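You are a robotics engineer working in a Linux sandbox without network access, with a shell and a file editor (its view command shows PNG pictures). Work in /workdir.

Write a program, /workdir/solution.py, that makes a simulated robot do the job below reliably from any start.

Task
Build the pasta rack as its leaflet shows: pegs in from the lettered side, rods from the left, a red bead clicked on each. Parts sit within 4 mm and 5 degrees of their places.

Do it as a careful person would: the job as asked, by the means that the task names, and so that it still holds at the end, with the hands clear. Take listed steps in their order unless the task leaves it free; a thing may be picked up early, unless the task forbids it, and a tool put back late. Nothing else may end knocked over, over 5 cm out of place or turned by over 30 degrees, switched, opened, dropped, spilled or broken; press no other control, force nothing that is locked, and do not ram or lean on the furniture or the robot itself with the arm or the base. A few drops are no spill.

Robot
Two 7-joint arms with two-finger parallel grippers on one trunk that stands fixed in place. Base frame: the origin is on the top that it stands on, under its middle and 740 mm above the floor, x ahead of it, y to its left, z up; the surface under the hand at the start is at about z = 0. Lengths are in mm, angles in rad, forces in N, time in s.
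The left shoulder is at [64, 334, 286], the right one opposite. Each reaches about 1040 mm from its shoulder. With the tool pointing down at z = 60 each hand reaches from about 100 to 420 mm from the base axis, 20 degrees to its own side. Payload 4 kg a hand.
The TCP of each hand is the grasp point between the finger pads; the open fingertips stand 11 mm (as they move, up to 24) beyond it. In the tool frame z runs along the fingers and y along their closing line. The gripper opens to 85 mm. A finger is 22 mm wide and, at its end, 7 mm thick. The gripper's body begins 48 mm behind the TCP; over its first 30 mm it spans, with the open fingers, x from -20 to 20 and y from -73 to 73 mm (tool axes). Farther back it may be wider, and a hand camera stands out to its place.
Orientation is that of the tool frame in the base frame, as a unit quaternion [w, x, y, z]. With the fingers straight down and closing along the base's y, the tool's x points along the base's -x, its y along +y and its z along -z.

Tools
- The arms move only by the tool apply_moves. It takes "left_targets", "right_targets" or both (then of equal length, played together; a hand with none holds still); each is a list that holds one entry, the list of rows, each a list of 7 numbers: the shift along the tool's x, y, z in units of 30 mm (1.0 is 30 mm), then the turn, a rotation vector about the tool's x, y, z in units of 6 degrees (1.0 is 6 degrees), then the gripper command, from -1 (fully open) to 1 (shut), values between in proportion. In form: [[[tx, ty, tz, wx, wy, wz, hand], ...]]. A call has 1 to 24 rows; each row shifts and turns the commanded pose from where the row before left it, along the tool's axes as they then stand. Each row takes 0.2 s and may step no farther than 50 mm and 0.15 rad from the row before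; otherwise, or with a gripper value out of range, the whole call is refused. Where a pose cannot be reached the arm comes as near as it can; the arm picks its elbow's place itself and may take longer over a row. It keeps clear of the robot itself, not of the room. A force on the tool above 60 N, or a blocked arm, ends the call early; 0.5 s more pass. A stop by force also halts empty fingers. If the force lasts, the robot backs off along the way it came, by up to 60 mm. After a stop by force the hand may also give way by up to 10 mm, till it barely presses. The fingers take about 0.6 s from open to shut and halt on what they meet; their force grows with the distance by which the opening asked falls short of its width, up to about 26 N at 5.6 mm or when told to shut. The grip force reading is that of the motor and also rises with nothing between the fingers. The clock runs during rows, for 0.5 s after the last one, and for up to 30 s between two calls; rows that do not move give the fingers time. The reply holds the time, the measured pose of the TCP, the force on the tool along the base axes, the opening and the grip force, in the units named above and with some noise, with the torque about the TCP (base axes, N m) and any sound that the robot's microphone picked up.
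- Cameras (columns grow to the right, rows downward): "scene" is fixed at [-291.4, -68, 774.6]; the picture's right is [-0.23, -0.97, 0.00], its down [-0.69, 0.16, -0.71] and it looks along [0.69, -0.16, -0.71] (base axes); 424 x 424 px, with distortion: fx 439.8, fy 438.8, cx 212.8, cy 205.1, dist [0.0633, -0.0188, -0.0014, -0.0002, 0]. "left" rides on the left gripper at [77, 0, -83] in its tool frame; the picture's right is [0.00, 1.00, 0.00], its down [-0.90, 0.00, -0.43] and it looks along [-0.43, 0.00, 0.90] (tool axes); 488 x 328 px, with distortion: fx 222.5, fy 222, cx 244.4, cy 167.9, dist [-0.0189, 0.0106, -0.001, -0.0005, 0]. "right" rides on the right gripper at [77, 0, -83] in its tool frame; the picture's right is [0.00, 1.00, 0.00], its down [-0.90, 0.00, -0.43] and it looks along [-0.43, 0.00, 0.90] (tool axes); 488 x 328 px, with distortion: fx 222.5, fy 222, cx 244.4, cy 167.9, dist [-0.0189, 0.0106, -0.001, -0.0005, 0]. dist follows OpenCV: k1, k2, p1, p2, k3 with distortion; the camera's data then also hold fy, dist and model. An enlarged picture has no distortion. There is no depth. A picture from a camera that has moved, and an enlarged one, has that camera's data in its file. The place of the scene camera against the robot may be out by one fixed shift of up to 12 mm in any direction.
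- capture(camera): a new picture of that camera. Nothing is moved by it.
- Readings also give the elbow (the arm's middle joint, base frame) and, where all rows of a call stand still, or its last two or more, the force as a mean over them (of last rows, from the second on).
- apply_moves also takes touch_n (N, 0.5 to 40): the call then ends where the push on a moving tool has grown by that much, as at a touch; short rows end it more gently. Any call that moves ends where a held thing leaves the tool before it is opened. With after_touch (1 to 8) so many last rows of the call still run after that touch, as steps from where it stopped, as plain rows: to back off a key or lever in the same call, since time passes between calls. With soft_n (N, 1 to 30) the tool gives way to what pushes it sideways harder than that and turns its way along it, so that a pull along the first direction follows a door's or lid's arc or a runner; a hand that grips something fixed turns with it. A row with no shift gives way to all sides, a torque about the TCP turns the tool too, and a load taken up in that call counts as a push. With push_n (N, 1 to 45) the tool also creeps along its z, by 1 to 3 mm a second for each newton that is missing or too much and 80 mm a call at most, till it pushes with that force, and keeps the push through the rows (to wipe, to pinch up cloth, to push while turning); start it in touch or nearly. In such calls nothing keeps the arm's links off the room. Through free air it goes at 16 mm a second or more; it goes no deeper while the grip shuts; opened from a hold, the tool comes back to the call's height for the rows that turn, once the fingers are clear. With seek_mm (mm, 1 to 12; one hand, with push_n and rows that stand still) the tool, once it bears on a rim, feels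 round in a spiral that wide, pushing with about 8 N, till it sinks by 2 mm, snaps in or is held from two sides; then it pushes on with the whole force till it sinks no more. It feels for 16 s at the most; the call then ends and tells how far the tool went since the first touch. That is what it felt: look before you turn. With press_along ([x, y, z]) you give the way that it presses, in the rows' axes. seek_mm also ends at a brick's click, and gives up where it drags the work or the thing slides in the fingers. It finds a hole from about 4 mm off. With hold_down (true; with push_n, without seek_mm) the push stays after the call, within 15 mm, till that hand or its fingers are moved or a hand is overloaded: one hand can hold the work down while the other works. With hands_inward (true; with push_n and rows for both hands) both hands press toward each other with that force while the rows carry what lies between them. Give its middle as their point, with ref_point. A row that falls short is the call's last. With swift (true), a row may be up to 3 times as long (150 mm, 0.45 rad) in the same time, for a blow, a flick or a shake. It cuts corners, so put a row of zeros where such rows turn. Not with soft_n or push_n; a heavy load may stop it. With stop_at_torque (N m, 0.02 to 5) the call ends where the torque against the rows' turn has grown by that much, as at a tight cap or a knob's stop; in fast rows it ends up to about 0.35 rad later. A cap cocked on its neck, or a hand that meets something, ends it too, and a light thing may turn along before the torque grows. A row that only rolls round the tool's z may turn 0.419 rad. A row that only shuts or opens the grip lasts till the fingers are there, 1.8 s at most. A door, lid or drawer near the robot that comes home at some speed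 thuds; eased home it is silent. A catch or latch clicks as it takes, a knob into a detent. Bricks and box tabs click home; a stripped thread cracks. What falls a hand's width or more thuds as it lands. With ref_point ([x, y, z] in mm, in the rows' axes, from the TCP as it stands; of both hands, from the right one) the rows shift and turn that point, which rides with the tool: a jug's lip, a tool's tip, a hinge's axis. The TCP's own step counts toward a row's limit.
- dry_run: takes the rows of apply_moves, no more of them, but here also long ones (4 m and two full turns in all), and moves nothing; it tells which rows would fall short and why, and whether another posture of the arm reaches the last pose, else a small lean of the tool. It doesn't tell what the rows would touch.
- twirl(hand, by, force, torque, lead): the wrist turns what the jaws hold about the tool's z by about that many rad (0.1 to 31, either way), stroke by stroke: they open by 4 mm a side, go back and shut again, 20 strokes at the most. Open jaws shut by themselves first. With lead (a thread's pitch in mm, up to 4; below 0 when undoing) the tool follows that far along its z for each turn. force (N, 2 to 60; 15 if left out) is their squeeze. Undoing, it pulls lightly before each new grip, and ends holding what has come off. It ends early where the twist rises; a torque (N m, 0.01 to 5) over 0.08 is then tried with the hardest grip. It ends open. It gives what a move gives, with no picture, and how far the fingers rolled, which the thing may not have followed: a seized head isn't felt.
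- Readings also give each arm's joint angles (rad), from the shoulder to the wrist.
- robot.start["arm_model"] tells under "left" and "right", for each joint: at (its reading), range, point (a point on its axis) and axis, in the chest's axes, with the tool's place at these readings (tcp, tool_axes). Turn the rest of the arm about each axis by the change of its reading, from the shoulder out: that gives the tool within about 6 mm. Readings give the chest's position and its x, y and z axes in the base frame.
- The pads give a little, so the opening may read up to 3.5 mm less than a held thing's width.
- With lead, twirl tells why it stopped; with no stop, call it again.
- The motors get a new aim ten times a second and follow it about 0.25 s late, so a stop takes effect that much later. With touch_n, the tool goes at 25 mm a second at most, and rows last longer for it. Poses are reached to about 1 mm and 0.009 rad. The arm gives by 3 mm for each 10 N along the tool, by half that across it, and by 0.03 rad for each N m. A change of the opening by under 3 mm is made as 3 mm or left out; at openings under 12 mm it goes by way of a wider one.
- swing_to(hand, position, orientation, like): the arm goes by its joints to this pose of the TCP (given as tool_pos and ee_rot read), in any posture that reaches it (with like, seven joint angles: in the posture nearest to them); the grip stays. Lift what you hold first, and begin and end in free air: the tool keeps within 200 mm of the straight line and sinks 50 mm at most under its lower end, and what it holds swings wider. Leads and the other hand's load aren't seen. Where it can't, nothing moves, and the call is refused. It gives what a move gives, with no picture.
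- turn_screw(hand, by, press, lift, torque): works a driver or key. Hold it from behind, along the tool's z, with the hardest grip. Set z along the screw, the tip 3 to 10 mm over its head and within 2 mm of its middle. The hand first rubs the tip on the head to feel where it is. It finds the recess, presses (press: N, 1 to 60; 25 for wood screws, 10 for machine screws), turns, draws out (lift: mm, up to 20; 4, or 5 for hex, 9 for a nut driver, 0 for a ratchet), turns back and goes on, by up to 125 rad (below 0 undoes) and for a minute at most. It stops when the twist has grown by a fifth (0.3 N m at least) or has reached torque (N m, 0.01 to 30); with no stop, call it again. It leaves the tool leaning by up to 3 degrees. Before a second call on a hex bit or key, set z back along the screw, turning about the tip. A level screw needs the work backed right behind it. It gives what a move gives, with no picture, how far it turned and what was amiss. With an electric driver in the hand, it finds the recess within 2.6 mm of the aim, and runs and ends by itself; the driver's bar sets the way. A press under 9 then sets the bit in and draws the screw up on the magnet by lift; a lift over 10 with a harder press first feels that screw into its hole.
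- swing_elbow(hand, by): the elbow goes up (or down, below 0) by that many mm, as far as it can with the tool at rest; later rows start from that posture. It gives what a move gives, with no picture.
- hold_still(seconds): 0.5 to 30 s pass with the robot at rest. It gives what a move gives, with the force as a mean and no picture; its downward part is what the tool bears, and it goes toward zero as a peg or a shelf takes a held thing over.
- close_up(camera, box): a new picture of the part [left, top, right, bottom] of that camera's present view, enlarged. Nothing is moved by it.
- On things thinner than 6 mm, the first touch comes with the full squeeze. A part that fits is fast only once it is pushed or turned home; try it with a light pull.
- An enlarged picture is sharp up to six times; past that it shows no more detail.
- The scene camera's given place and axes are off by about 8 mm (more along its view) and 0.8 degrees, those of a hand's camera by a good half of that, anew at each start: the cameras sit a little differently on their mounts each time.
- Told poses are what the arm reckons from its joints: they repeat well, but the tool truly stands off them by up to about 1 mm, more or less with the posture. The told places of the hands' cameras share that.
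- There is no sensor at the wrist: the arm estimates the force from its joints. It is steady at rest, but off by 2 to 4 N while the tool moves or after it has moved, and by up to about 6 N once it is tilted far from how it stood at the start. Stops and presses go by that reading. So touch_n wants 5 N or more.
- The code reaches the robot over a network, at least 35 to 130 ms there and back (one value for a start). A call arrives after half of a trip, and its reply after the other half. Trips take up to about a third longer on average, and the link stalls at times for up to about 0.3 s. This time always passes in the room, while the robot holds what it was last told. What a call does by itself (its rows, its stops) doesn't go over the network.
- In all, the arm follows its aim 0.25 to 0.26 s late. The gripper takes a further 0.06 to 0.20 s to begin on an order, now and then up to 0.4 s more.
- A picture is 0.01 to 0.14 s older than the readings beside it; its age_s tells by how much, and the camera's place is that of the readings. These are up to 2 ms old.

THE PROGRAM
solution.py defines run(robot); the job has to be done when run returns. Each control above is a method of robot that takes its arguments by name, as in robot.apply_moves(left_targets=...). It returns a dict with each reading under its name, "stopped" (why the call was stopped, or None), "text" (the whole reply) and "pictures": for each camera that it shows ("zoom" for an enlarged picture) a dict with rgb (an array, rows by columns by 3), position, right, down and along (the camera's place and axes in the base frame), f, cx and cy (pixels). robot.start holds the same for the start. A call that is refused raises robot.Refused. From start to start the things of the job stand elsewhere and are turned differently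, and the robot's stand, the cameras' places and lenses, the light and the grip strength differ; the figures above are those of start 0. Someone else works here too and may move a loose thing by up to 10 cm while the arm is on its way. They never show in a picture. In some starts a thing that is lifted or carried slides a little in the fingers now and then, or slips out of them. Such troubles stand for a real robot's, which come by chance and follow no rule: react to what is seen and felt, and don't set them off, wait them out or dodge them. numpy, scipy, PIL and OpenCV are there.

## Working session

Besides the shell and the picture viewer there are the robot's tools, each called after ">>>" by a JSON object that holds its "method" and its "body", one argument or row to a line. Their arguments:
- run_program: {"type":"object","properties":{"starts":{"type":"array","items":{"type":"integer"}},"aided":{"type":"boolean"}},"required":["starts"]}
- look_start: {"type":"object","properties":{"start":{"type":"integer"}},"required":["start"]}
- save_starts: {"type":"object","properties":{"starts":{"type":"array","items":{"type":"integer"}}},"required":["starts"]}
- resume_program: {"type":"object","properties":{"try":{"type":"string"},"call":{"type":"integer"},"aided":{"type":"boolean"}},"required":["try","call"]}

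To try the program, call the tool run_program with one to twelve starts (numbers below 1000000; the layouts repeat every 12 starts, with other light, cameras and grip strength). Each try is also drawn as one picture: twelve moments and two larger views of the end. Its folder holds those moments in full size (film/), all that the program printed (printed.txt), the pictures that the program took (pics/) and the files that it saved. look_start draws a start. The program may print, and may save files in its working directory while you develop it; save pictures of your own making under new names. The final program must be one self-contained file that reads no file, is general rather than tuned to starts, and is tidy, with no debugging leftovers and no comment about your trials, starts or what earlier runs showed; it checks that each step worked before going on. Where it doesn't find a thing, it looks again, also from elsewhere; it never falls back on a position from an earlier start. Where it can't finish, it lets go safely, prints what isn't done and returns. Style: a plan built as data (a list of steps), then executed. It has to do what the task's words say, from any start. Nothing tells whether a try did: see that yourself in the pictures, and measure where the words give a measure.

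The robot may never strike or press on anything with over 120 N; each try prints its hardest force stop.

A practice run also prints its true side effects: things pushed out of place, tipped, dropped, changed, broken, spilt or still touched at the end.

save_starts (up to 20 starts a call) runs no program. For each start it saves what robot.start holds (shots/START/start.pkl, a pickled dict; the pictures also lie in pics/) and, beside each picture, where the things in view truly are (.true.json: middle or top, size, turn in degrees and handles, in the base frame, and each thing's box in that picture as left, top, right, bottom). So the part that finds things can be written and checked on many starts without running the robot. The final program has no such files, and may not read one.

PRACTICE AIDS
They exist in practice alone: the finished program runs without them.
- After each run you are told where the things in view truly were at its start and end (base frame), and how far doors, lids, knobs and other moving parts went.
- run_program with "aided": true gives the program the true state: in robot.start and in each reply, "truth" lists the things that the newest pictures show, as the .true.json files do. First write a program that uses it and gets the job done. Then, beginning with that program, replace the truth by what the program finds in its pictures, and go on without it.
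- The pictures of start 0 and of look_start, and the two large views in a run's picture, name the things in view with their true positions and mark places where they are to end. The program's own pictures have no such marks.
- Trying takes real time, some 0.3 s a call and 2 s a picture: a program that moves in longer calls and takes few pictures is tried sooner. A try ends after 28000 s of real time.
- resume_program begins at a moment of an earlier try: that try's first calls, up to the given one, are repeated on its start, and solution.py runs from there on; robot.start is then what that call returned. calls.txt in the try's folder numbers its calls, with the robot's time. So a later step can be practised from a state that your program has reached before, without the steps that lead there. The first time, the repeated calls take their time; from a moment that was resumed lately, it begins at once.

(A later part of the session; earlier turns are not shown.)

```bash
cd /workdir; cat src/j_fit.py
```

```text
# ------------------------------------------------------------------ fitting the parts

NUDGES = ((0, 0), (0, 0), (1.5, 0), (-1.5, 0), (0, 1.5), (0, -1.5))
FOOT_STAYS = (2, 2, 0, 0, 0, 1)
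POST_SWAYS = (0.5, 0.5, 0.5, 0.8, 0.8, 1)
BAR_SWAYS = (3, 3, 0.8, 0.7, 0.7, 1.2)
SEATED = {"post": (0.5, 0.5, 1.5, 0.8, 0.8, 1), "peg": (0.8, 0.8, 2, 1, 1, 0), "bar": BAR_SWAYS,
          "rod": (1, 1, 3, 0.6, 1.2, 0), "bead": (1, 1, 2, 1, 1, 0)}
ROD_SAG = 1.8
ROD_STRAYS = (3, 3, 3, 0.5, 1.2, 0.5)


class Fitter:
    """Brings a held part into its seat on the rack."""

    def __init__(self, worker):
        self.worker, self.rig, self.planner = worker, worker.rig, worker.planner
        self.rack = {}
        self.seats = {step.name: step.seat for step in FITTINGS}

    def seat(self, step):
        """Where a part belongs, going by where its mates were last seen."""
        mates = [self.rack[name].T for name in step.mates]
        nominal = self.rack["foot"].T @ step.seat
        if step.kind == "bar":
            return mates[0] @ shift(z=POST_LENGTH - BAR_SINK)
        if step.kind in ("rod", "bead"):
            left, right = (self.hole(step, side + " cross bar")[:3, 3] for side in HANDS)
            hole, x = (left, -SOCKET_X) if step.kind == "rod" else (right, SOCKET_X)
            return facing(hole, right - left, nominal[:3, 0]) @ shift(z=step.seat[0, 3] - x + BAR_SIDE)
        return nominal

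    def goal(self, step, hand, short=0.0):
        """The tool's pose that holds the part so far short of its seat."""
        return self.seat(step) @ pose(-step.way * short) @ inv(self.rig.load[hand][1])

    def short(self, step, hand):
        """How far the held part is from its seat, along its way in."""
        return -(inv(self.seat(step)) @ self.rig.sighted(hand) @ self.rig.load[hand][1])[:3, 3] @ step.way

    def approach(self, step, hand, grasp):
        rig = self.rig
        grasp = grasp._replace(G=inv(rig.load[hand][1]))
        way = self.planner.fit_way(step, hand, grasp, self.seat(step), rig.things, list(self.rack.values()), rig.fixed(hand))
        if not way:
            raise Trouble("no way to the seat of the %s" % step.name)
        rig.travel(way)
        if step.kind == "peg":
            self.worker.mind_ground(hand, way.poses[0][:3, 3])
        return way

    def eye_socket(self, step, hand):
        """Holds the part before its socket and measures both."""
        rig, foot = self.rig, self.rack["foot"]
        rig.slide(hand, self.goal(step, hand, step.depth + STANDOFF[step.kind]), step=10)
        view = rig.look(hand, carry(foot.T, [(step.seat[0, 3] + x, y, z) for x in (-30, 30) for y in (-50, 35) for z in (18, 80)]))
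        if not self.worker.measure(view, foot, FOOT_STAYS):
            raise Trouble("the foot is not where it was")
        self.worker.measure_held(hand, view)

    def eye_post(self, step, hand):
        """Holds the bar beside the top of its post and measures both."""
        rig, post = self.rig, self.rack[step.mates[0]]
        top = post.T @ shift(z=POST_LENGTH)
        marks = carry(top, [(x, y, z) for x in (-12, 12) for y in (-18, 18) for z in (0, -30)])
        above = self.goal(step, hand, step.depth + 15)
        beside = [moved(above, top[:3, :2] @ (x * np.sign(step.seat[0, 3]), y)) for x in (48, 62) for y in range(-90, 91, 15)]
        rig.slide(hand, max(beside, key=lambda T: rig.would_see(hand, carry(inv(T), marks), rig.opening(hand), rig.load[hand]).sum()
                            - apart(T, above)[0] / 200), step=15)
        view = rig.look(hand, marks, 20)
        if not self.worker.measure(view, post, POST_SWAYS, self.rack["foot"].T @ self.seats[step.mates[0]]):
            raise Trouble("the %s is not where it was" % step.mates[0])
        self.worker.measure_held(hand)
        rig.slide(hand, self.goal(step, hand, step.depth + 12), step=12)

    def before(self, step, hand, short, nudge=(0, 0)):
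        """Brings the part's leading end exactly into line, so far short of its seat."""
        rig = self.rig
        lead = carry(rig.load[hand][1], {"peg": PEG_SHANK, "rod": ROD_SHAFT}.get(step.kind, 0) * Z)
        return rig.settle(hand, moved(self.goal(step, hand, short), self.seat(step)[:3, :2] @ nudge), lead)

    def sink(self, step, hand, trail):
        """Lowers a post or bar gently into its seat, and starts afresh where it meets the rim."""
        rig, eye = self.rig, self.eye_socket if step.kind == "post" else self.eye_post
        for nudge in NUDGES:
            eye(step, hand)
            way = self.seat(step)[:3, :3] @ step.way
            start = self.before(step, hand, step.depth + 3, nudge)
            for touch in (9, 14):
                rig.slide(hand, moved(start, way * (step.depth + 7)), step=3, touch_n=touch)
                short = self.short(step, hand)
                note("sink %.1f" % short, rig, hand)
                if short < 2:
                    return
                if short > step.depth - 4:
                    break
            rig.slide(hand, moved(start, -way * 9), step=6)
        raise Trouble("the %s does not go in" % step.name)

    def track(self, hand):
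        foot = self.rack["foot"]
        return self.see_foot(self.rig.look(hand, carry(foot.T, corners(foot.shape)), 40))

    def see_foot(self, view):
        """Measures the foot in a view; what stands on it is taken to have moved with it."""
        foot = self.rack["foot"]
        was = foot.T
        seen = self.worker.measure(view, foot, FOOT_STAYS)
        for name, part in self.rack.items():
            followed = foot.T @ inv(was) @ part.T
            strays = [np.linalg.norm(T[:3, 3] - (foot.T @ self.seats.get(name, pose()))[:3, 3]) for T in (followed, part.T)]
            part.T = followed if part is not foot and strays[0] < strays[1] + 1 else part.T
        return seen

    def hole(self, step, name):
        return self.rack[name].T @ shift(-BAR_SIDE, step.seat[1, 3], BAR_HOLE_Z)

    def eye_bar(self, hand, name, more=np.zeros((0, 3))):
        """Measures a cross bar in a picture that also shows some more points."""
        bar = self.rack[name]
        view = self.rig.look(hand, np.vstack([carry(bar.T, corners(bar.shape)), more]), 25)
        if not self.worker.measure(view, bar, BAR_SWAYS, self.rack["foot"].T @ self.seats[name], BAR_HOLE_Z * Z):
            raise Trouble("the %s is not where it was" % name)
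        return view

    def mouth(self, step):
        """How far a peg or rod is from its seat when its tip reaches the hole."""
        if step.kind == "peg":
            return step.depth
        return ROD_SHAFT - (inv(self.seat(step)) @ self.hole(step, step.mates[0]))[2, 3]

    def eye_hole(self, step, hand):
        """Measures what the held peg or rod is to go into."""
        if step.kind == "rod":
            return self.eye_bar(hand, step.mates[0], carry(self.seat(step), [(0, 0, ROD_SHAFT - self.mouth(step) - 50)]))
        if not self.track(hand):
            raise Trouble("the foot is not where it was")

    def eye_rod(self, step, hand, own, avoid):
        """Measures the held rod against its bar, in the hand's own view and from aside with the other hand's camera."""
        rig, helper, name = self.rig, other(hand), step.mates[0]
        bar, hole, (rod, H) = self.rack[name], self.hole(step, name), rig.load[hand]
        rod.T = rig.sighted(hand) @ H
        marks = np.vstack([carry(rod.T, [(0, 0, ROD_SHAFT), (0, 0, ROD_SHAFT - 35)]), carry(bar.T, [(0, y, BAR_HEIGHT) for y in (-105, 105)])])

        def dislike(axes, along):
            x, y, z = (along @ hole[:3, :3]).T
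            return 3 * abs(abs(y) - 0.75) + abs(x) + 100 * ((x < -0.55) | (abs(y) < 0.45))

        if not rig.watch(helper, marks, (240, 300), slopes=(30, 40, 55), avoid=avoid, dislike=dislike):
            return
        aside = rig.look(helper, np.vstack([carry(bar.T, corners(bar.shape)), marks]), 25)
        aside.slack = Loose(pose(), (3, 3, 3, 0.3, 0.3, 0.3))
        sight = Sight(aside, bar.shape, lambda: aside.of(bar.T), self.worker.screens(aside, bar))
        matched, tool = fit([sight], [aside.slack]), rig.sighted(hand)
        note("aside", "bar", sight, aside.slack, matched)

        def sights(loose):
            return [Sight(view, rod.shape, lambda view=view: view.of(tool @ loose.T), self.worker.screens(view, rod)) for view in (own, aside)]

        held, result = best_fit(sights, [(0.02 * abs(pitch), Loose(H, ROD_STRAYS, self.worker.pinch[hand], (0, 0, 0, 0, pitch, 0)))
                                         for pitch in (0, -1.5, 1.5, -3, 3)], 0.8)
        note("own", "rod", sights(held)[0], held, result); note("aside", "rod", sights(held)[1], held, result)
        note("tip shift", carry(inv(hole) @ tool @ held.T, ROD_SHAFT * Z) - carry(inv(hole) @ tool @ H, ROD_SHAFT * Z))
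        if matched.good and result.good:
            rig.load[hand], self.worker.grasped[hand] = (rod, held.T), held.T

    def advance(self, step, hand, start):
        """Pushes a peg or rod in from 3 mm before its hole, and tells whether it went in or pushed the rack along."""
        way, stride, inside = self.seat(step)[:3, 2], 15, -3
        for _ in range(7):
            start = moved(start, stride * way)
            self.rig.slide(hand, start, step=4, touch_n=10)
            note("pushed", self.rig, hand)
            self.eye_hole(step, hand)
            short = self.short(step, hand)
            note("inside", np.array([inside + stride, self.mouth(step) - short, short]))
            if self.mouth(step) - short < inside + stride - 6.5:
                return False
            if short < 1.5 or stride < 8:
                return short < 4
            stride, inside = min(short, 42), self.mouth(step) - short
        return False

    def thread(self, step, hand, trail):
        """Feeds a peg or rod into its hole. The rack is too light for the arm to feel a miss, so the camera watches."""
        rig = self.rig
        for attempt, nudge in enumerate(NUDGES):
            if step.action == "thread" or attempt:
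                self.track(hand)
            rig.slide(hand, rig.trimmed(hand, self.goal(step, hand, self.mouth(step) + STANDOFF[step.kind])), step=6, touch_n=10)
            view = self.eye_hole(step, hand)
            as_taken = self.worker.measure_held(hand, view)
            if step.kind == "rod" and (attempt == 1 or not as_taken):
                self.eye_rod(step, hand, view, rig.body(hand, trail[::2]))
            start = self.before(step, hand, self.mouth(step) + 3, nudge)
            if self.advance(step, hand, start):
                return
            rig.slide(hand, moved(start, -9 * self.seat(step)[:3, 2]), step=4)
            self.eye_hole(step, hand)
        raise Trouble("%s does not go into the %s" % (step.name, step.mates[0]))

    def hang(self, step):
        """Reckons with a half threaded rod's hanging askew in the left bar, and gives the pose of the hole's middle."""
        rod, middle = self.rack[step.name], self.seat(step._replace(seat=self.seats[step.name])) @ shift(z=BAR_SIDE)
        rod.T = middle @ turn(Y, ROD_SAG) @ shift(z=(inv(middle) @ rod.T)[2, 3])
        return middle

    def regrip(self, step):
        """Grips a half threaded rod beyond the left bar."""
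        rig, rod = self.rig, self.rack[step.name]
        middle = self.hang(step)
        found = self.planner.feeding(rod, self.seat(step), rig.things)
        if not found:
            raise Trouble("no way to feed %s home" % step.name)
        way, grasp = found
        hand = way.hand
        rig.grip(hand, grasp.width + GAPE)
        rig.travel(way)
        rig.call("hold_still", seconds=0.5)
        view = rig.look(hand, carry(rod.T, [(0, 0, ROD_SHAFT + 10), (0, 0, ROD_SHAFT - 100)]), 25)
        if not self.worker.measure(view, rod, (0, 1, 2, 1, 0, 0), rod.T, carry(inv(rod.T), middle[:3, 3])):
            raise Trouble("%s is not where it was" % step.name)
        at = rig.trimmed(hand, rod.T @ grasp.G)
        rig.slide(hand, moved(at, 25 * Z), step=15)
        if rig.slide(hand, at, step=5, touch_n=10):
            rig.slide(hand, moved(at, 55 * Z))
            raise Trouble("the fingers met something on their way to %s" % step.name)
        self.worker.close(hand, rod, grasp)
        return way, grasp

    def back(self, step, helper, avoid):
        """Sets the helper's shut fingertips against the rod's head, far enough to take up the left post's play."""
        rig, rod, feed = self.rig, self.rack[step.mates[0]], step._replace(kind="rod", seat=self.seats[step.mates[0]])
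        way = self.planner.pressing(helper, rod.T @ shift(z=-ROD_HEAD), rig.things, avoid)
        if not way:
            raise Trouble("no way to hold %s against its bead" % step.mates[0])
        G = inv(rod.T) @ way.poses[1]
        rig.grip(helper, 0)
        rig.travel(way)
        rig.call("hold_still", seconds=0.5)
        self.eye_bar(helper, "left cross bar")
        rod.T = self.seat(feed)
        rod.T = rod.T @ shift(z=max((inv(rod.T) @ self.rack["foot"].T @ feed.seat)[2, 3] + 3, 0.5))
        rig.slide(helper, rig.trimmed(helper, rod.T @ shift(z=-15) @ G), step=10)
        rig.slide(helper, rig.trimmed(helper, rod.T @ G), step=3, touch_n=8)
        note("backed", rig, helper)
        self.eye_bar(helper, "left cross bar")

    def press(self, step, hand):
        """Presses a bead that sits on its rod's tip till it snaps, while the other hand holds its ground; tells whether it did."""
        rig, helper, along = self.rig, other(hand), self.seat(step)[:3, 2]
        ground = rig.tool(helper)[:3, 3]
        for _ in range(14):
            if "snap" in rig.heard or rig.force(hand) @ along > 45 or self.short(step, hand) < -9:
                break
            yielded = np.clip((ground - rig.tool(helper)[:3, 3]) @ along, -1.2, 1.2)
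            rig.play({h: rig.rows(h, [moved(rig.aim[h], along * (sign * 1.5 + yielded))], 5, 2) for h, sign in ((hand, -1), (helper, 1))})
            note("press %.1f" % self.short(step, hand), rig, hand); note("   other", rig, helper)
        snapped = "snap" in rig.heard
        rig.play({h: rig.rows(h, [moved(rig.aim[h], along * (along @ (rig.tool(h) - rig.aim[h])[:3, 3]))], 5, 3) for h in HANDS})
        note("eased %.1f" % self.short(step, hand), rig, hand)
        return snapped

    def click(self, step, hand, trail):
        """Sets a bead on its rod's tip and presses it home against the other hand's fingertips."""
        rig, helper, rod = self.rig, other(hand), self.rack[step.mates[0]]
        self.track(hand)
        self.back(step, helper, rig.body(hand, trail[::2]))
        try:
            for nudge in NUDGES:
                rig.slide(hand, self.goal(step, hand, step.depth + STANDOFF["bead"]), step=10)
                self.worker.measure_held(hand, self.eye_bar(hand, "right cross bar"))
                clear = carry(inv(self.seat(step)) @ rod.T, ROD_SHAFT * Z)[2] + 5
                start, rig.heard = self.before(step, hand, clear, nudge), ""
                rig.slide(hand, moved(start, (2 - clear) * self.seat(step)[:3, 2]), step=2, touch_n=6)
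                note("set %.1f of %.1f" % (self.short(step, hand), clear - 5), rig, hand)
                if self.short(step, hand) < clear - 11.5 and self.press(step, hand):
                    return
            raise Trouble("%s does not click home" % step.name)
        finally:
            rig.slide(helper, moved(rig.aim[helper], -35 * rod.T[:3, 2]), step=12)

    def see_part(self, step, view):
        """Measures a fitted part in a view, and tells whether it shows in its seat."""
        part, seat, pivot = self.rack[step.name], self.seat(step), np.zeros(3)
        if step.kind == "bar":
            seat, pivot = self.rack["foot"].T @ step.seat, BAR_HOLE_Z * Z
        if step.kind == "rod" and step.action == "thread":
            pivot = (inv(seat) @ self.hang(step))[:3, 3]
        seen = self.worker.measure(view, part, SEATED[step.kind], seat, pivot)
        note("seated " + step.name, (seen, untwist(inv(self.seat(step)) @ part.T), untwist(inv(self.rack["foot"].T @ step.seat) @ part.T)))
        if seen and step.kind in ("peg", "bead") or step.action == "feed":
            part.T = seat @ shift(z=np.clip((inv(seat) @ part.T)[2, 3], -2, 2))
        return seen

    def back_out(self, step, hand):
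        """Draws a held part clear of its seat, if it is in it."""
        rig = self.rig
        seat, short = self.seat(step), self.short(step, hand)
        inside = (self.mouth(step) if step.kind == "rod" else step.depth) + 25 - short
        if inside > 0 and np.linalg.norm(carry(inv(seat) @ rig.sighted(hand) @ rig.load[hand][1], np.zeros(3))[:2]) < 15:
            rig.slide(hand, moved(rig.aim[hand], -inside * seat[:3, :3] @ step.way), step=4, touch_n=15)
```

```bash
cd /workdir; cat src/k_build.py
```

```text
# ------------------------------------------------------------------ carrying out the plan

ATTEMPTS = 8


class Builder:
    """Carries out the steps; each action raises Trouble unless it has seen that it worked."""

    def __init__(self, robot):
        self.rig = Rig(robot)
        self.surveyor, self.worker = Surveyor(self.rig), Worker(self.rig)
        self.fitter, self.planner = Fitter(self.worker), self.worker.planner
        self.rack, self.done, self.place = self.fitter.rack, [], None

    def loose(self, *kinds):
        return [thing for thing in self.rig.things if thing.kind in kinds and thing not in self.rack.values()]

    def to_do(self):
        return [step for step in PLAN if not any(step is past for past in self.done)]

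    def keep_clear(self):
        return [] if self.place is None else [site(self.place, 60)]

    # the actions

    def survey(self, step):
        self.surveyor.survey()

    def stand(self, step):
        """Clears a place at which the arms can do all steps, and stands the foot there."""
        if not self.loose("foot") or any(self.surveyor.missing(kinds) for kinds in STOCK):
            raise Trouble("not all parts are to be found")
        foot = self.loose("foot")[0]
        rehearsal = Rehearsal(self.planner, foot)
        if self.place is None:
            self.place = rehearsal.best_place()
        if self.place is None:
            raise Trouble("there is no place at which the rack can be built")
        for part, detour in itertools.islice(iter(lambda: rehearsal.clearing(self.place), None), 15):
            self.worker.move(part, detour)
        far, angle = apart(foot.T, self.place)
        if far > 10 or angle > 2:
            ways = rehearsal.ways_to_move(self.place, self.planner.picks(foot, self.rig.things, 12))
            if not ways or len(rehearsal.uncovered(self.place)) < len(rehearsal.parts):
                self.place = None
                raise Trouble("the foot can't be brought to its place")
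            self.worker.move(foot, (*min(ways, key=lambda way: way[0])[1:], self.place))
            self.surveyor.calibrate(foot, [])
        self.rack["foot"] = foot

    def fetch(self, step):
        """Takes a part so that it can go straight to its seat; where none lies handy, first shifts one, or its neighbour."""
        rig, planner, target, rack = self.rig, self.planner, self.fitter.seat(step), list(self.rack.values())
        for _ in range(4):
            parts = self.loose(step.kind)
            if not parts:
                raise Trouble("no %s is to be found" % step.kind)
            found = [(*way, part) for part in parts for way in [planner.direct(step, target, part, rig.things, rack)] if way]
            if found:
                _, pick, T, grasp, part = min(found, key=lambda entry: entry[0])
                note("fetch " + step.name, (pick.hand, grasp.tilt, grasp.G[:3, 3].round(), part.middle.round()))
                self.worker.take(part, pick, T, grasp)
                return pick.hand, grasp
            neighbours = sorted(self.loose(*STANDOFF), key=lambda t: -overlap(t, parts[0]) + 30 * rig.random.random())[:4]
            detours = itertools.chain(((part, planner.staging(step, target, part, rig.things, rack, self.keep_clear())) for part in parts),
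                                      ((part, planner.detour(part, self.keep_clear() + [Thing(part.kind, part.T)])) for part in neighbours[1:] + neighbours[:1]))
            part, detour = next((entry for entry in detours if entry[1]), (None, None))
            if not detour:
                break
            self.worker.move(part, detour)
        raise Trouble("no %s can be brought to its seat" % step.kind)

    def fit_part(self, step, insert):
        """Brings a part before its seat, has it inserted, lets go of it and looks whether it stays."""
        rig = self.rig
        if step.action == "feed":
            way, grasp = self.fitter.regrip(step)
        else:
            hand, grasp = self.fetch(step)
            way = self.fitter.approach(step, hand, grasp)
        rig.busy = {way.hand}
        insert(step, way.hand, way.trail)
        rig.busy, self.rack[step.name], self.worker.in_hand = set(), rig.load[way.hand][0], None
        self.done.append(step)
        if step.kind == "rod":
            self.worker.release(way.hand, grasp.width + GAPE, 55 * Z)
        else:
            self.worker.release(way.hand, grasp.width + GAPE / 2, -45 * rig.aim[way.hand][:3, 2])
        self.inspect([step])

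    def sink(self, step):
        self.fit_part(step, self.fitter.sink)

    def thread(self, step):
        self.fit_part(step, self.fitter.thread)

    feed = thread

    def click(self, step):
        self.fit_part(step, self.fitter.click)

    def inspect(self, steps):
        """Looks whether the parts of these steps are in their seats; one that isn't counts as lost, and its steps as not done."""
        for step in steps:
            if not any(self.fitter.see_part(step, view) for view in self.surveyor.views_of(self.rack[step.name])):
                self.worker.in_hand = self.rack.pop(step.name)
                self.done = [past for past in self.done if past.name != step.name]
                raise Trouble("%s is not in its seat" % step.name)

    def check(self, step=None):
        """Looks the whole rack over, as far as it is built."""
        if not any(self.fitter.see_foot(view) for view in self.surveyor.views_of(self.rack["foot"])):
            raise Trouble("the foot is not where it was")
        self.inspect({past.name: past for past in self.done if past.seat is not None}.values())

    # mending

    def unload(self, hand, step):
        """Frees a hand of its load: a half threaded rod stays in its bar, anything else goes back on the table."""
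        rig, (part, H) = self.rig, self.rig.load[hand]
        part.T = rig.sighted(hand) @ H
        if rig.opening(hand) < 3:
            rig.load[hand] = None
        elif part in self.rack.values():
            self.worker.release(hand, rig.opening(hand) + GAPE, 55 * Z)
        else:
            if step.seat is not None and part.kind == step.kind:
                self.fitter.back_out(step, hand)
            detour = self.planner.detour(part, [] if part.kind == "foot" else self.keep_clear(), picks=[self.worker.taken[hand]])
            if not detour:
                raise Trouble("there is no place for the %s" % part.kind)
            self.worker.put(hand, detour[3], detour[2])

    def let_go(self, step):
        rig = self.rig
        rig.busy = set()
        for hand in HANDS:
            if rig.load[hand]:
                self.unload(hand, step)
            elif 3 < rig.opening(hand) < 70 and rig.asked[hand] == 0:
                rig.grip(hand, rig.opening(hand) + GAPE)
            self.worker.withdraw(hand)

    def recover(self, step):
        """After a trouble: frees the hands, and finds out anew where the parts are."""
        rig = self.rig
        self.let_go(step)
        if self.done:
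            lost = [thing for thing in rig.things if thing is self.worker.in_hand or thing.kind == "unknown"]
            rig.things, self.worker.in_hand = [thing for thing in rig.things if thing not in lost], None
            if lost or any(self.surveyor.missing(kinds) for kinds in STOCK):
                self.surveyor.recount(lost[-1].middle if lost else 340 * X, self.loose("foot", *STANDOFF))
        if "foot" in self.rack:
            self.check()

    def build(self):
        """Goes through the plan, mending what goes wrong, till all is done or a step has failed too often."""
        failures, shaken = Counter(), False
        while self.to_do() and max(failures.values(), default=0) < ATTEMPTS:
            step = self.to_do()[0]
            try:
                if shaken:
                    self.recover(last)
                shaken, last = False, step
                step = self.to_do()[0]
                note("STEP %s %s" % (step.name, step.action), self.rig.reading["clock"])
                getattr(self, step.action)(step)
                if step.seat is None:
                    self.done.append(step)
            except (Trouble, self.rig.robot.Refused) as trouble:
                print("%s: %s" % (step.name, trouble)); note("TROUBLE", str(trouble))
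                failures[step.name] += 1
                shaken = True

    def finish(self):
        """Lets go of everything, takes the hands clear and tells what is left undone."""
        left = self.to_do()
        tasks = [lambda: self.let_go(left[0] if left else PLAN[-1])] + [lambda hand=hand: self.rig.park(hand) for hand in HANDS if self.done]
        for task in itertools.islice(tasks, 9):
            try:
                task()
            except (Trouble, self.rig.robot.Refused) as trouble:
                print("clearing the hands: %s" % trouble)
                tasks.append(task)
        print("Not done: " + ", ".join(dict.fromkeys(step.name for step in left)) if left else "The rack is built.")


def run(robot):
    builder = Builder(robot)
    builder.build()
    builder.finish()
```

```bash
cd /workdir; cat dev/notes.py dev/y2.py dev/proto.py | head -220; cat dev/lib.py
```

```text
RIG=[None]; LOG=[None]
def log(*a):
    if LOG[0]: print(*a,file=LOG[0],flush=True)
    else: print(*a)
def say(rig,tag,hand):
    r=rig.reading
    txt=[l for l in r['text'].splitlines() if not l.startswith(('left_','right_','chest','clock','stopped')) and 'joints allow' not in l]
    log('#%d %s t=%.1f pos'%(rig.robot.n,tag,r['clock']),rig.tool(hand)[:3,3],'F',rig.force(hand),'open',rig.opening(hand),r[hand+'_grasp_force'],'|',r['stopped'],'|',txt)
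def note(tag,a,b=None,c=None,r=None):
    rig=RIG[0]
    if b is None: log('#%d'%(rig.robot.n if rig else 0),tag,a)
    elif tag=='cand': log('  %s %s mid'%('+' if r[1] else '-',a.kind),a.middle.round(1),'yaw %.1f mark %.2f score %.2f sup %.2f %.2f'%(heading(a.T[:3,0] if a.T[2,2]>.9 else a.T[:3,2]),b,c,*r[0][:2]))
    elif tag=='calibrated':
        log('calibrated',untwist(a.T),'sup %.2f %.2f'%r[:2],' '.join('%s%d'%(s.view.hand[0],100*np.mean((np.abs(s.errors())<1.2)*(s.trust>.3))) for s in b))
        for h,m in c.items(): log('   ',h,m.d,m.doubt)
    elif isinstance(b,(Sight,list)):
        if rig: overlay(rig,b if isinstance(b,list) else [b],tag+'_'+a)
        log('#%d %s %s sup %.2f %.2f n %d'%(rig.robot.n if rig else 0,tag,a,*r),c.d,'WIDE'*int(c.leeway.max()>9))
    elif c is not None: log('#%d'%a.robot.n,tag,b,a.joints(b),'->',c,a.tool(b)[:3,3],a.arms[b].tool(c[None])[0,:3,3])
    else: say(a,tag,b)


RESUME=None
def checkpoint(b):
    rig=b.rig; th=rig.things
    st=dict(things=[(t.kind,t.T) for t in th],rack={n:th.index(t) for n,t in b.rack.items() if t in th},done=[[i for i,s in enumerate(PLAN) if s is p][0] for p in b.done],
        place=b.place,walls=rig.walls,edges=rig.edges,mounts={h:(m.d,m.doubt) for h,m in rig.mounts.items()},aim=rig.aim,bias=rig.bias,asked=rig.asked,
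        reading={k:v for k,v in rig.reading.items() if k!='pictures'},n=rig.robot.n,random=rig.random)
    if not os.path.exists('ck'): os.mkdir('ck')
    pickle.dump(st,open('ck/%04d.pkl'%rig.robot.n,'wb'))
def restore(robot,d,n):
    st=pickle.load(open('%s/ck/%04d.pkl'%(d,n),'rb')); robot.start=pickle.load(open(d+'/start.pkl','rb')); robot.n=st['n']
    b=Builder(robot); rig=b.rig
    rig.things=[Thing(k,T) for k,T in st['things']]; b.rack.update({n:rig.things[i] for n,i in st['rack'].items()}); b.done=[PLAN[i] for i in st['done']]
    b.place=st['place']
    for k in 'walls edges aim bias asked reading random'.split(): setattr(rig,k,st[k])
    for h,(m,doubt) in st['mounts'].items(): rig.mounts[h].d[:]=m; rig.mounts[h].doubt[:]=doubt
    return b
import os,traceback
_note=note
def note(tag,*a):
    if tag.startswith('STEP') and BUILDER[0]:
        checkpoint(BUILDER[0]); log('======== cpu %.0f'%time.process_time())
    _note(tag,*a)
BUILDER=[None]
def run(robot):
    robot=Counted(robot); LOG[0]=open('log.txt','w')
    b=restore(robot,*RESUME) if RESUME else Builder(robot)
    pickle.dump(robot.start,open('start.pkl','wb'))
    RIG[0]=b.rig; BUILDER[0]=b
    try:
        b.build(); b.finish()
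    except Exception:
        log(traceback.format_exc()); print(traceback.format_exc()[-900:])
    print('t=%.0f calls %d cpu %.0f'%(b.rig.reading['clock'],robot.n,time.process_time()))

import pickle,time
np.set_printoptions(precision=2, suppress=True, linewidth=170)
def lying(kind,x,y,yaw):
    # truth convention: z axis of the part lies along (sin yaw, -cos yaw)
    d=np.array([np.sin(np.radians(yaw)),-np.cos(np.radians(yaw)),0])
    mid,z={'post':(115,9),'peg':((PEG_SHANK-PEG_HEAD)/2,8),'rod':((ROD_SHAFT-ROD_HEAD)/2,18.5)}[kind]
    return Thing(kind,facing(np.array([x,y,z])-d*mid,d,Z))
def start10(rig):
    t=[Thing('foot',on_table(283.5,57.5,-93.8)),lying('post',521,-237,92+90*0),lying('post',460,-289,92),Thing('bar',on_table(393,-183,2)),Thing('bar',on_table(334,-255,-6)),
       lying('peg',249,-380,85),lying('peg',324,-465,108)]+[lying('rod',x,392.4,0) for x in (257,303,349,395,441)]+[Thing('bead',on_table(x,y,0)) for x,y in [(257,-128),(88,-181),(146,-208),(142,-350),(133,-302)]]
    for p in t[1:3]:
        m=p.middle; p.T=moved(turn(Z,-90)@moved(p.T,-m),m)
    t.append(Thing('leaflet',on_table(615,80,0),Shape().bulk((0,0,133),(200,470,266))))
    t.append(Thing('rest',on_table(349,401,0),Shape().bulk((0,80,7),(220,14,14)).bulk((0,-80,7),(220,14,14)).bulk((0,0,4),(20,160,8))))
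    rig.things=t; rig.walls=[(X,740),(-Y,720)]; rig.edges=[(-X,55),(Y,750)]
    rig.mounts['left'].pivot=twist(np.array([1.64,0.88,15.63,0.17,-0.35,-0.16]))
    rig.mounts['right'].pivot=twist(np.array([3.98,-0.74,-2.97,-0.36,0.15,-0.23]))
    return t
def watch(rig,hand,target,along,dist,downs=None):
    ways=[]
    sp=rig.space(hand,load=rig.load[hand],partner=rig.body(other(hand)))
    for d in downs or [X,-X,Y,-Y]:
        if np.linalg.norm(np.cross(unit(d),unit(along)))<.3: continue
        w=rig.way(hand,[rig.viewpoint(hand,np.array(target,float),along,dist,np.array(d,float))],sp)
        if w: ways.append(w)
    if not ways: print('no view',target,along); return False
    rig.travel(min(ways,key=lambda w:w.cost)); rig.call('hold_still',seconds=.5); return True
def vdump(v):
    d=dict(v.__dict__); d['mount']=v.mount.T; d.pop('slack'); d['blurred']={}; return d

def packed(r):
    r=dict(r)
    if r.get('pictures'): r['pictures']={k:dict(p,rgb=cv2.imencode('.png',np.asarray(p['rgb']),[cv2.IMWRITE_PNG_COMPRESSION,1])[1].tobytes()) for k,p in r['pictures'].items()}
    return r
def unpacked(r):
    if isinstance(r,dict) and r.get('pictures'): r['pictures']={k:dict(p,rgb=cv2.imdecode(np.frombuffer(p['rgb'],np.uint8),1)) for k,p in r['pictures'].items()}
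    return r
class Counted:
    def __init__(s,robot,n=0):
        s.r=robot; s.n=n; s.start=robot.start; s.Refused=robot.Refused; s.f=None
        if False: s.f=open('tape.pkl','wb'); pickle.dump(packed(robot.start),s.f)
    def __getattr__(s,name):
        f=getattr(s.r,name)
        def g(**k):
            try: r=f(**k); s.n+=1
            except s.Refused as e:
                if s.f: pickle.dump((name,k,str(e)),s.f); s.f.flush()
                raise
            if s.f: pickle.dump((name,k,packed(r)),s.f); s.f.flush()
            return r
        return g
class Tape:
    offline=True
    class Refused(Exception): pass
    def __init__(s,run):
        import glob
        s.f=open(glob.glob('/workdir/runs/%s*/tape.pkl'%run)[0],'rb'); s.start=unpacked(pickle.load(s.f))
    def __getattr__(s,name):
        def g(**k):
            n,kk,r=pickle.load(s.f); assert n==name,(n,name)
            if isinstance(r,str): raise s.Refused(r)
            return unpacked(r)
        return g
def say(rig,tag,hand):
    r=rig.reading
    txt=[l for l in r['text'].splitlines() if not l.startswith(('left_','right_','chest','clock','stopped')) and 'joints allow' not in l]
    print('#%d %s t=%.1f pos'%(rig.robot.n,tag,r['clock']),rig.tool(hand)[:3,3],'F',rig.force(hand),'M',r[hand+'_moment'],'open',rig.opening(hand),r[hand+'_grasp_force'],'|',r['stopped'],'|',txt)
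def save(rig,tag,**more):
    st=dict(start=rig.robot.start,things=[(t.kind,t.T) for t in rig.things],aim=rig.aim,asked=rig.asked,
            load={h:l and (rig.things.index(l[0]),l[1]) for h,l in rig.load.items()},n=rig.robot.n,more=more,reading={k:v for k,v in rig.reading.items() if k!='pictures'})
    pickle.dump(st,open('ck_%s.pkl'%tag,'wb')); print('CHECKPOINT',tag,rig.robot.n)
def begin(robot,ck=None):
    robot=Counted(robot)
    if ck:
        st=pickle.load(open(ck,'rb')); robot.start=st['start']; robot.n=st['n']
    rig=Rig(robot); t=start10(rig)
    if ck:
        for a,(k,T) in zip(t,st['things']): a.T=T
        rig.aim,rig.asked,rig.reading=st['aim'],st['asked'],st['reading']
        rig.load={h:l and (t[l[0]],l[1]) for h,l in st['load'].items()}
    return rig,t
def draw(sights,sc=2,gamma=1):
    v=sights[0].view
    im=cv2.resize((255*(v.rgb/255.)**gamma).astype(np.uint8),None,fx=sc,fy=sc,interpolation=cv2.INTER_CUBIC)
    for s in sights:
        p,_,_=s.outline()
        for u in v.pixels(carry(s.place(),p)): cv2.circle(im,tuple(int(a) for a in ((u+.5)*sc-.5)*16),16,(0,255,0),-1,cv2.LINE_AA,4)
    return im

def overlay(rig,sights,tag): cv2.imwrite('ov_%03d_%s.png'%(rig.robot.n,tag),draw(sights)[...,::-1])

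import glob,pickle,sys,time,json
for _f in sorted(glob.glob('/workdir/src/*.py')): exec(compile(open(_f).read(),_f,'exec'))
np.set_printoptions(precision=2, suppress=True, linewidth=170)
def draw(sights,sc=2,gamma=1):
    v=sights[0].view
    im=cv2.resize((255*(v.rgb/255.)**gamma).astype(np.uint8),None,fx=sc,fy=sc,interpolation=cv2.INTER_CUBIC)
    for s in sights:
        p,_,_=s.outline()
        for u in v.pixels(carry(s.place(),p)): cv2.circle(im,tuple(int(a) for a in ((u+.5)*sc-.5)*16),16,(0,255,0),-1,cv2.LINE_AA,4)
        if hasattr(s,'target'):
            for u,e in zip(s.target,s.errors()):
                if abs(e)>1: cv2.circle(im,tuple(int(a) for a in ((u+.5)*sc-.5)*16),16,(255,0,255),-1,cv2.LINE_AA,4)
    return im
def mont(ims,cols,out='/tmp/m.png'):
    h=max(i.shape[0] for i in ims);w=max(i.shape[1] for i in ims)
    m=np.zeros((h*(-(-len(ims)//cols)),w*cols,3),np.uint8)
    for k,i in enumerate(ims): m[k//cols*h:k//cols*h+i.shape[0],k%cols*w:k%cols*w+i.shape[1]]=i if i.ndim==3 else i[...,None]
    cv2.imwrite(out,m[...,::-1])
def dimfit(sights,looses,make,dims,names,reaches=(2,1,1,.7,.7),sig=3):
    """joint fit of poses and dimensions (dev only)"""
    dims=np.array(dims,float)
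    for reach in reaches:
        for s in sights: s.shape=make(dims)[s.key]
        fit(sights,looses,(reach,))
        for s in sights: s.match(reach)
        free=[(l,k) for l in looses for k in range(6) if l.leeway[k]>0]
        err=lambda: np.concatenate([s.errors() for s in sights]); e=err(); J=[]
        for l,k in free:
            l.d[k]+=.01;J.append((err()-e)/.01);l.d[k]-=.01
        for k in range(len(dims)):
            d=dims.copy();d[k]+=.002;new=make(d);col=[]
            for s in sights:
                eye=inv(s.place())[:3,3]
                P=np.vstack([new[s.key].marks[:,:3],new[s.key].outline(eye)[0]])
                if not len(s.points): continue
                from scipy.spatial import cKDTree
                idx=cKDTree(P).query(s.points)[1]; old=s.points; e0=s.errors(); ok=np.linalg.norm(P[idx]-old,axis=1)<.01
                s.points=P[idx]; col.append((s.errors()-e0)/.002*ok); s.points=old
            J.append(np.concatenate(col))
        J=np.array(J).T; lee=np.r_[[l.leeway[k] for l,k in free],[sig]*len(dims)]; now=np.r_[[l.d[k] for l,k in free],np.zeros(len(dims))]
        sc=np.concatenate([np.full(len(s.points),s.scale) for s in sights]);tr=np.concatenate([s.trust for s in sights]); st=np.zeros(len(lee))
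        for sh in (1,.6,.4,.3,.25):
            w=tr/(1.5+.6*sc)**2/(1+((e+J@st)/np.maximum(sh*reach*sc,.6))**2)**2
            H=J.T@(J*w[:,None])+np.diag(lee**-2); st=-np.linalg.solve(H,J.T@(w*e)+now/lee**2)
        for (l,k),c in zip(free,st): l.d[k]+=c
        dims+=st[len(free):]
    for s in sights: s.shape=make(dims)[s.key]
    print('support',fit(sights,looses,(.7,)))
    for n,d,s in zip(names,dims,np.sqrt(np.diag(np.linalg.inv(H)))[len(free):]): print('  %s %.2f +- %.2f'%(n,d,s))
    return dims
def vload(d):
    v=View.__new__(View); v.__dict__.update(d); v.mount=Loose(d['mount'],[0]*6); v.slack=Loose(np.eye(4),(0.3,0.3,0.3,.06,.06,.06)); return v
def picload(path):
    p=json.load(open(path+'.json')); p['rgb']=cv2.imread(path+'.png')[...,::-1].copy(); return p
class Shot:
    Refused=Exception
    def __init__(s,n): s.start=pickle.load(open('/workdir/shots/%d/start.pkl'%n,'rb'))
exec(open('/workdir/dev/notes.py').read())
class Stub:
    Refused=Exception; n=0
    def __init__(s,start): s.start=start
def load_views(path):
    start,dumps,reading=pickle.load(open(path,'rb')); rig=Rig(Stub(start)); rig.reading=reading; views=[]
    for d in dumps:
        v=vload(d); v.mount=rig.mounts[v.hand]; views.append(v)
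    return rig,views
def chartpic(views,things,z=16):
    sh,w=layer(views,z); im=np.dstack([sh[...,1]*255,sh[...,0]*255,(w>0)*120]).astype(np.uint8); im=cv2.resize(im,None,fx=2,fy=2)
    for t in things:
        for c,h in t.shape.boxes:
            p=carry(t.T,c+h*np.array(list(itertools.product((-1,1),repeat=3))))[:,:2]
            cv2.polylines(im,[cv2.convexHull((((p-CORNER)/CELL+.5)*2)[:,::-1].astype(np.int32))],True,(0,200,0),1)
    return im[::-1,::-1]
def load_world(d,views=True):
    w=pickle.load(open(d+'/world.pkl','rb')); rig,vs=load_views(d+'/views.pkl')
    for h,m in w['mounts'].items(): rig.mounts[h].d[:]=m
    rig.things=[Thing(k,T) for k,T in w['things']]; rig.walls,rig.edges=w['walls'],w['edges']
    return rig,vs
def load_ck(run,n):
    d='/workdir/runs/'+run
    st=pickle.load(open('%s/ck/%04d.pkl'%(d,n),'rb')); b=Builder(Stub(pickle.load(open(d+'/start.pkl','rb')))); rig=b.rig
    rig.things=[Thing(k,T) for k,T in st['things']]; b.rack.update({n:rig.things[i] for n,i in st['rack'].items()}); b.done=[PLAN[i] for i in st['done']]
    b.place=st['place']
    for k in 'walls edges aim bias asked reading random'.split(): setattr(rig,k,st[k])
    for h,(m,doubt) in st['mounts'].items(): rig.mounts[h].d[:]=m; rig.mounts[h].doubt[:]=doubt
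    return b
class Fake:
    """kinematic stand-in for swings"""
    class Refused(Exception): pass
    def __init__(s,rig): s.rig=rig; s.start=rig.robot.start; s.n=0; s.travel=0; rig.robot=s; RIG[0]=None
    def set(s,hand,q):
        r=dict(s.rig.reading,stopped=None,text=''); T=s.rig.arms[hand].tool(np.array(q)[None])[0]; x,y,z,w=Rotation.from_matrix(T[:3,:3]).as_quat()
        s.travel+=np.abs(np.array(q)-s.rig.joints(hand)).max(); r[hand+'_joint angles']=list(q); r[hand+'_tool_pos']=T[:3,3]; r[hand+'_ee_rot']=[w,x,y,z]; s.n+=1; return r
    def swing_to(s,hand,position,orientation,like): return s.set(hand,like)
    def hold_still(s,seconds): return dict(s.rig.reading,stopped=None,text='')
```

```bash
cd /workdir; for s in 12 13 14 15 16 17 18 19 20 21 22 23; do echo "== $s"; grep -a "TROUBLE" runs/037_start$s/log.txt | cut -c1-110 | head -12; done
```

```text
== 12
#161 TROUBLE the fingers did not get hold of the bead
#347 TROUBLE something unknown lies in the hand's way
#472 TROUBLE no peg can be brought to its seat
#553 TROUBLE no peg can be brought to its seat
#632 TROUBLE no peg can be brought to its seat
#711 TROUBLE no peg can be brought to its seat
#790 TROUBLE no peg can be brought to its seat
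#869 TROUBLE no peg can be brought to its seat
#948 TROUBLE no peg can be brought to its seat
#1027 TROUBLE no peg can be brought to its seat
== 13
#274 TROUBLE the foot is not where it was
#286 TROUBLE something unknown lies in the hand's way
#322 TROUBLE the foot is not where it was
#336 TROUBLE the foot is not where it was
#350 TROUBLE the foot is not where it was
#363 TROUBLE the foot is not where it was
#377 TROUBLE the foot is not where it was
#390 TROUBLE the foot is not where it was
== 14
#244 TROUBLE no way to the seat of the left peg
#341 TROUBLE something unknown lies in the hand's way
#475 TROUBLE no peg can be brought to its seat
#558 TROUBLE no peg can be brought to its seat
#590 TROUBLE something unknown lies in the hand's way
#680 TROUBLE the right arm was stopped on its way: stopped (right hand): the held thing left the tool; the com
#774 TROUBLE no peg can be brought to its seat
#850 TROUBLE no peg can be brought to its seat
#926 TROUBLE no peg can be brought to its seat
== 15
#260 TROUBLE something unknown lies in the hand's way
#321 TROUBLE left cross bar is not in its seat
#393 TROUBLE something unknown lies in the hand's way
#489 TROUBLE no bar is to be found
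#560 TROUBLE no bar is to be found
#635 TROUBLE no bar is to be found
#698 TROUBLE no bar is to be found
#757 TROUBLE no bar is to be found
#811 TROUBLE no bar is to be found
#870 TROUBLE no bar is to be found
#928 TROUBLE no bar is to be found
== 16
#122 TROUBLE something unknown lies in the hand's way
#171 TROUBLE something unknown lies in the hand's way
#363 TROUBLE left cross bar is not in its seat
#475 TROUBLE no bar is to be found
#549 TROUBLE no bar is to be found
#623 TROUBLE no bar is to be found
#689 TROUBLE no bar is to be found
#760 TROUBLE no bar is to be found
#828 TROUBLE no bar is to be found
#926 TROUBLE no bar is to be found
#991 TROUBLE no bar is to be found
== 17
#188 TROUBLE something unknown lies in the hand's way
#442 TROUBLE the left arm was stopped on its way: stopped (left hand): the held thing left the tool; the comma
#621 TROUBLE rod 1 does not go into the left cross bar
#747 TROUBLE the left cross bar is not where it was
#933 TROUBLE rod 1 does not go into the left cross bar
#1052 TROUBLE no rod can be brought to its seat
#1156 TROUBLE no rod can be brought to its seat
#1274 TROUBLE no rod can be brought to its seat
#1402 TROUBLE no rod can be brought to its seat
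#1475 TROUBLE the right arm was stopped on its way: stopped (right hand): the held thing left the tool; the co
== 18
#122 TROUBLE the bar can't be made out in the fingers
#269 TROUBLE something unknown lies in the hand's way
#305 TROUBLE something unknown lies in the hand's way
#612 TROUBLE the right cross bar is not where it was
#652 TROUBLE the right cross bar is not where it was
#672 TROUBLE right post is not in its seat
#758 TROUBLE the foot is not where it was
#841 TROUBLE the foot is not where it was
#934 TROUBLE the foot is not where it was
#1030 TROUBLE the foot is not where it was
#1130 TROUBLE left cross bar is not in its seat
#1230 TROUBLE the foot is not where it was
== 19
#544 TROUBLE the right cross bar is not where it was
#590 TROUBLE the fingers did not get hold of the rod
#645 TROUBLE the right cross bar is not where it was
#669 TROUBLE the foot is not where it was
#687 TROUBLE the foot is not where it was
#701 TROUBLE the foot is not where it was
#733 TROUBLE the foot is not where it was
#790 TROUBLE rod 4 is not in its seat
== 20
#113 TROUBLE the fingers did not get hold of the foot
#524 TROUBLE the right cross bar is not where it was
#555 TROUBLE right post is not in its seat
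== 21
#650 TROUBLE the bead can't be made out in the fingers
#709 TROUBLE the bead can't be made out in the fingers
#799 TROUBLE the bead can't be made out in the fingers
#849 TROUBLE the fingers did not get hold of the bead
#902 TROUBLE the bead can't be made out in the fingers
#968 TROUBLE the bead can't be made out in the fingers
#1037 TROUBLE the bead can't be made out in the fingers
#1116 TROUBLE the bead can't be made out in the fingers
== 22
#126 TROUBLE something unknown lies in the hand's way
#774 TROUBLE something unknown lies in the hand's way
#979 TROUBLE bead 5 does not click home
== 23
#314 TROUBLE a part slipped out of the fingers
#432 TROUBLE no peg can be brought to its seat
#438 TROUBLE no peg can be brought to its seat
#524 TROUBLE no peg can be brought to its seat
#572 TROUBLE no peg can be brought to its seat
#578 TROUBLE no peg can be brought to its seat
#581 TROUBLE no peg can be brought to its seat
#682 TROUBLE no peg can be brought to its seat
```

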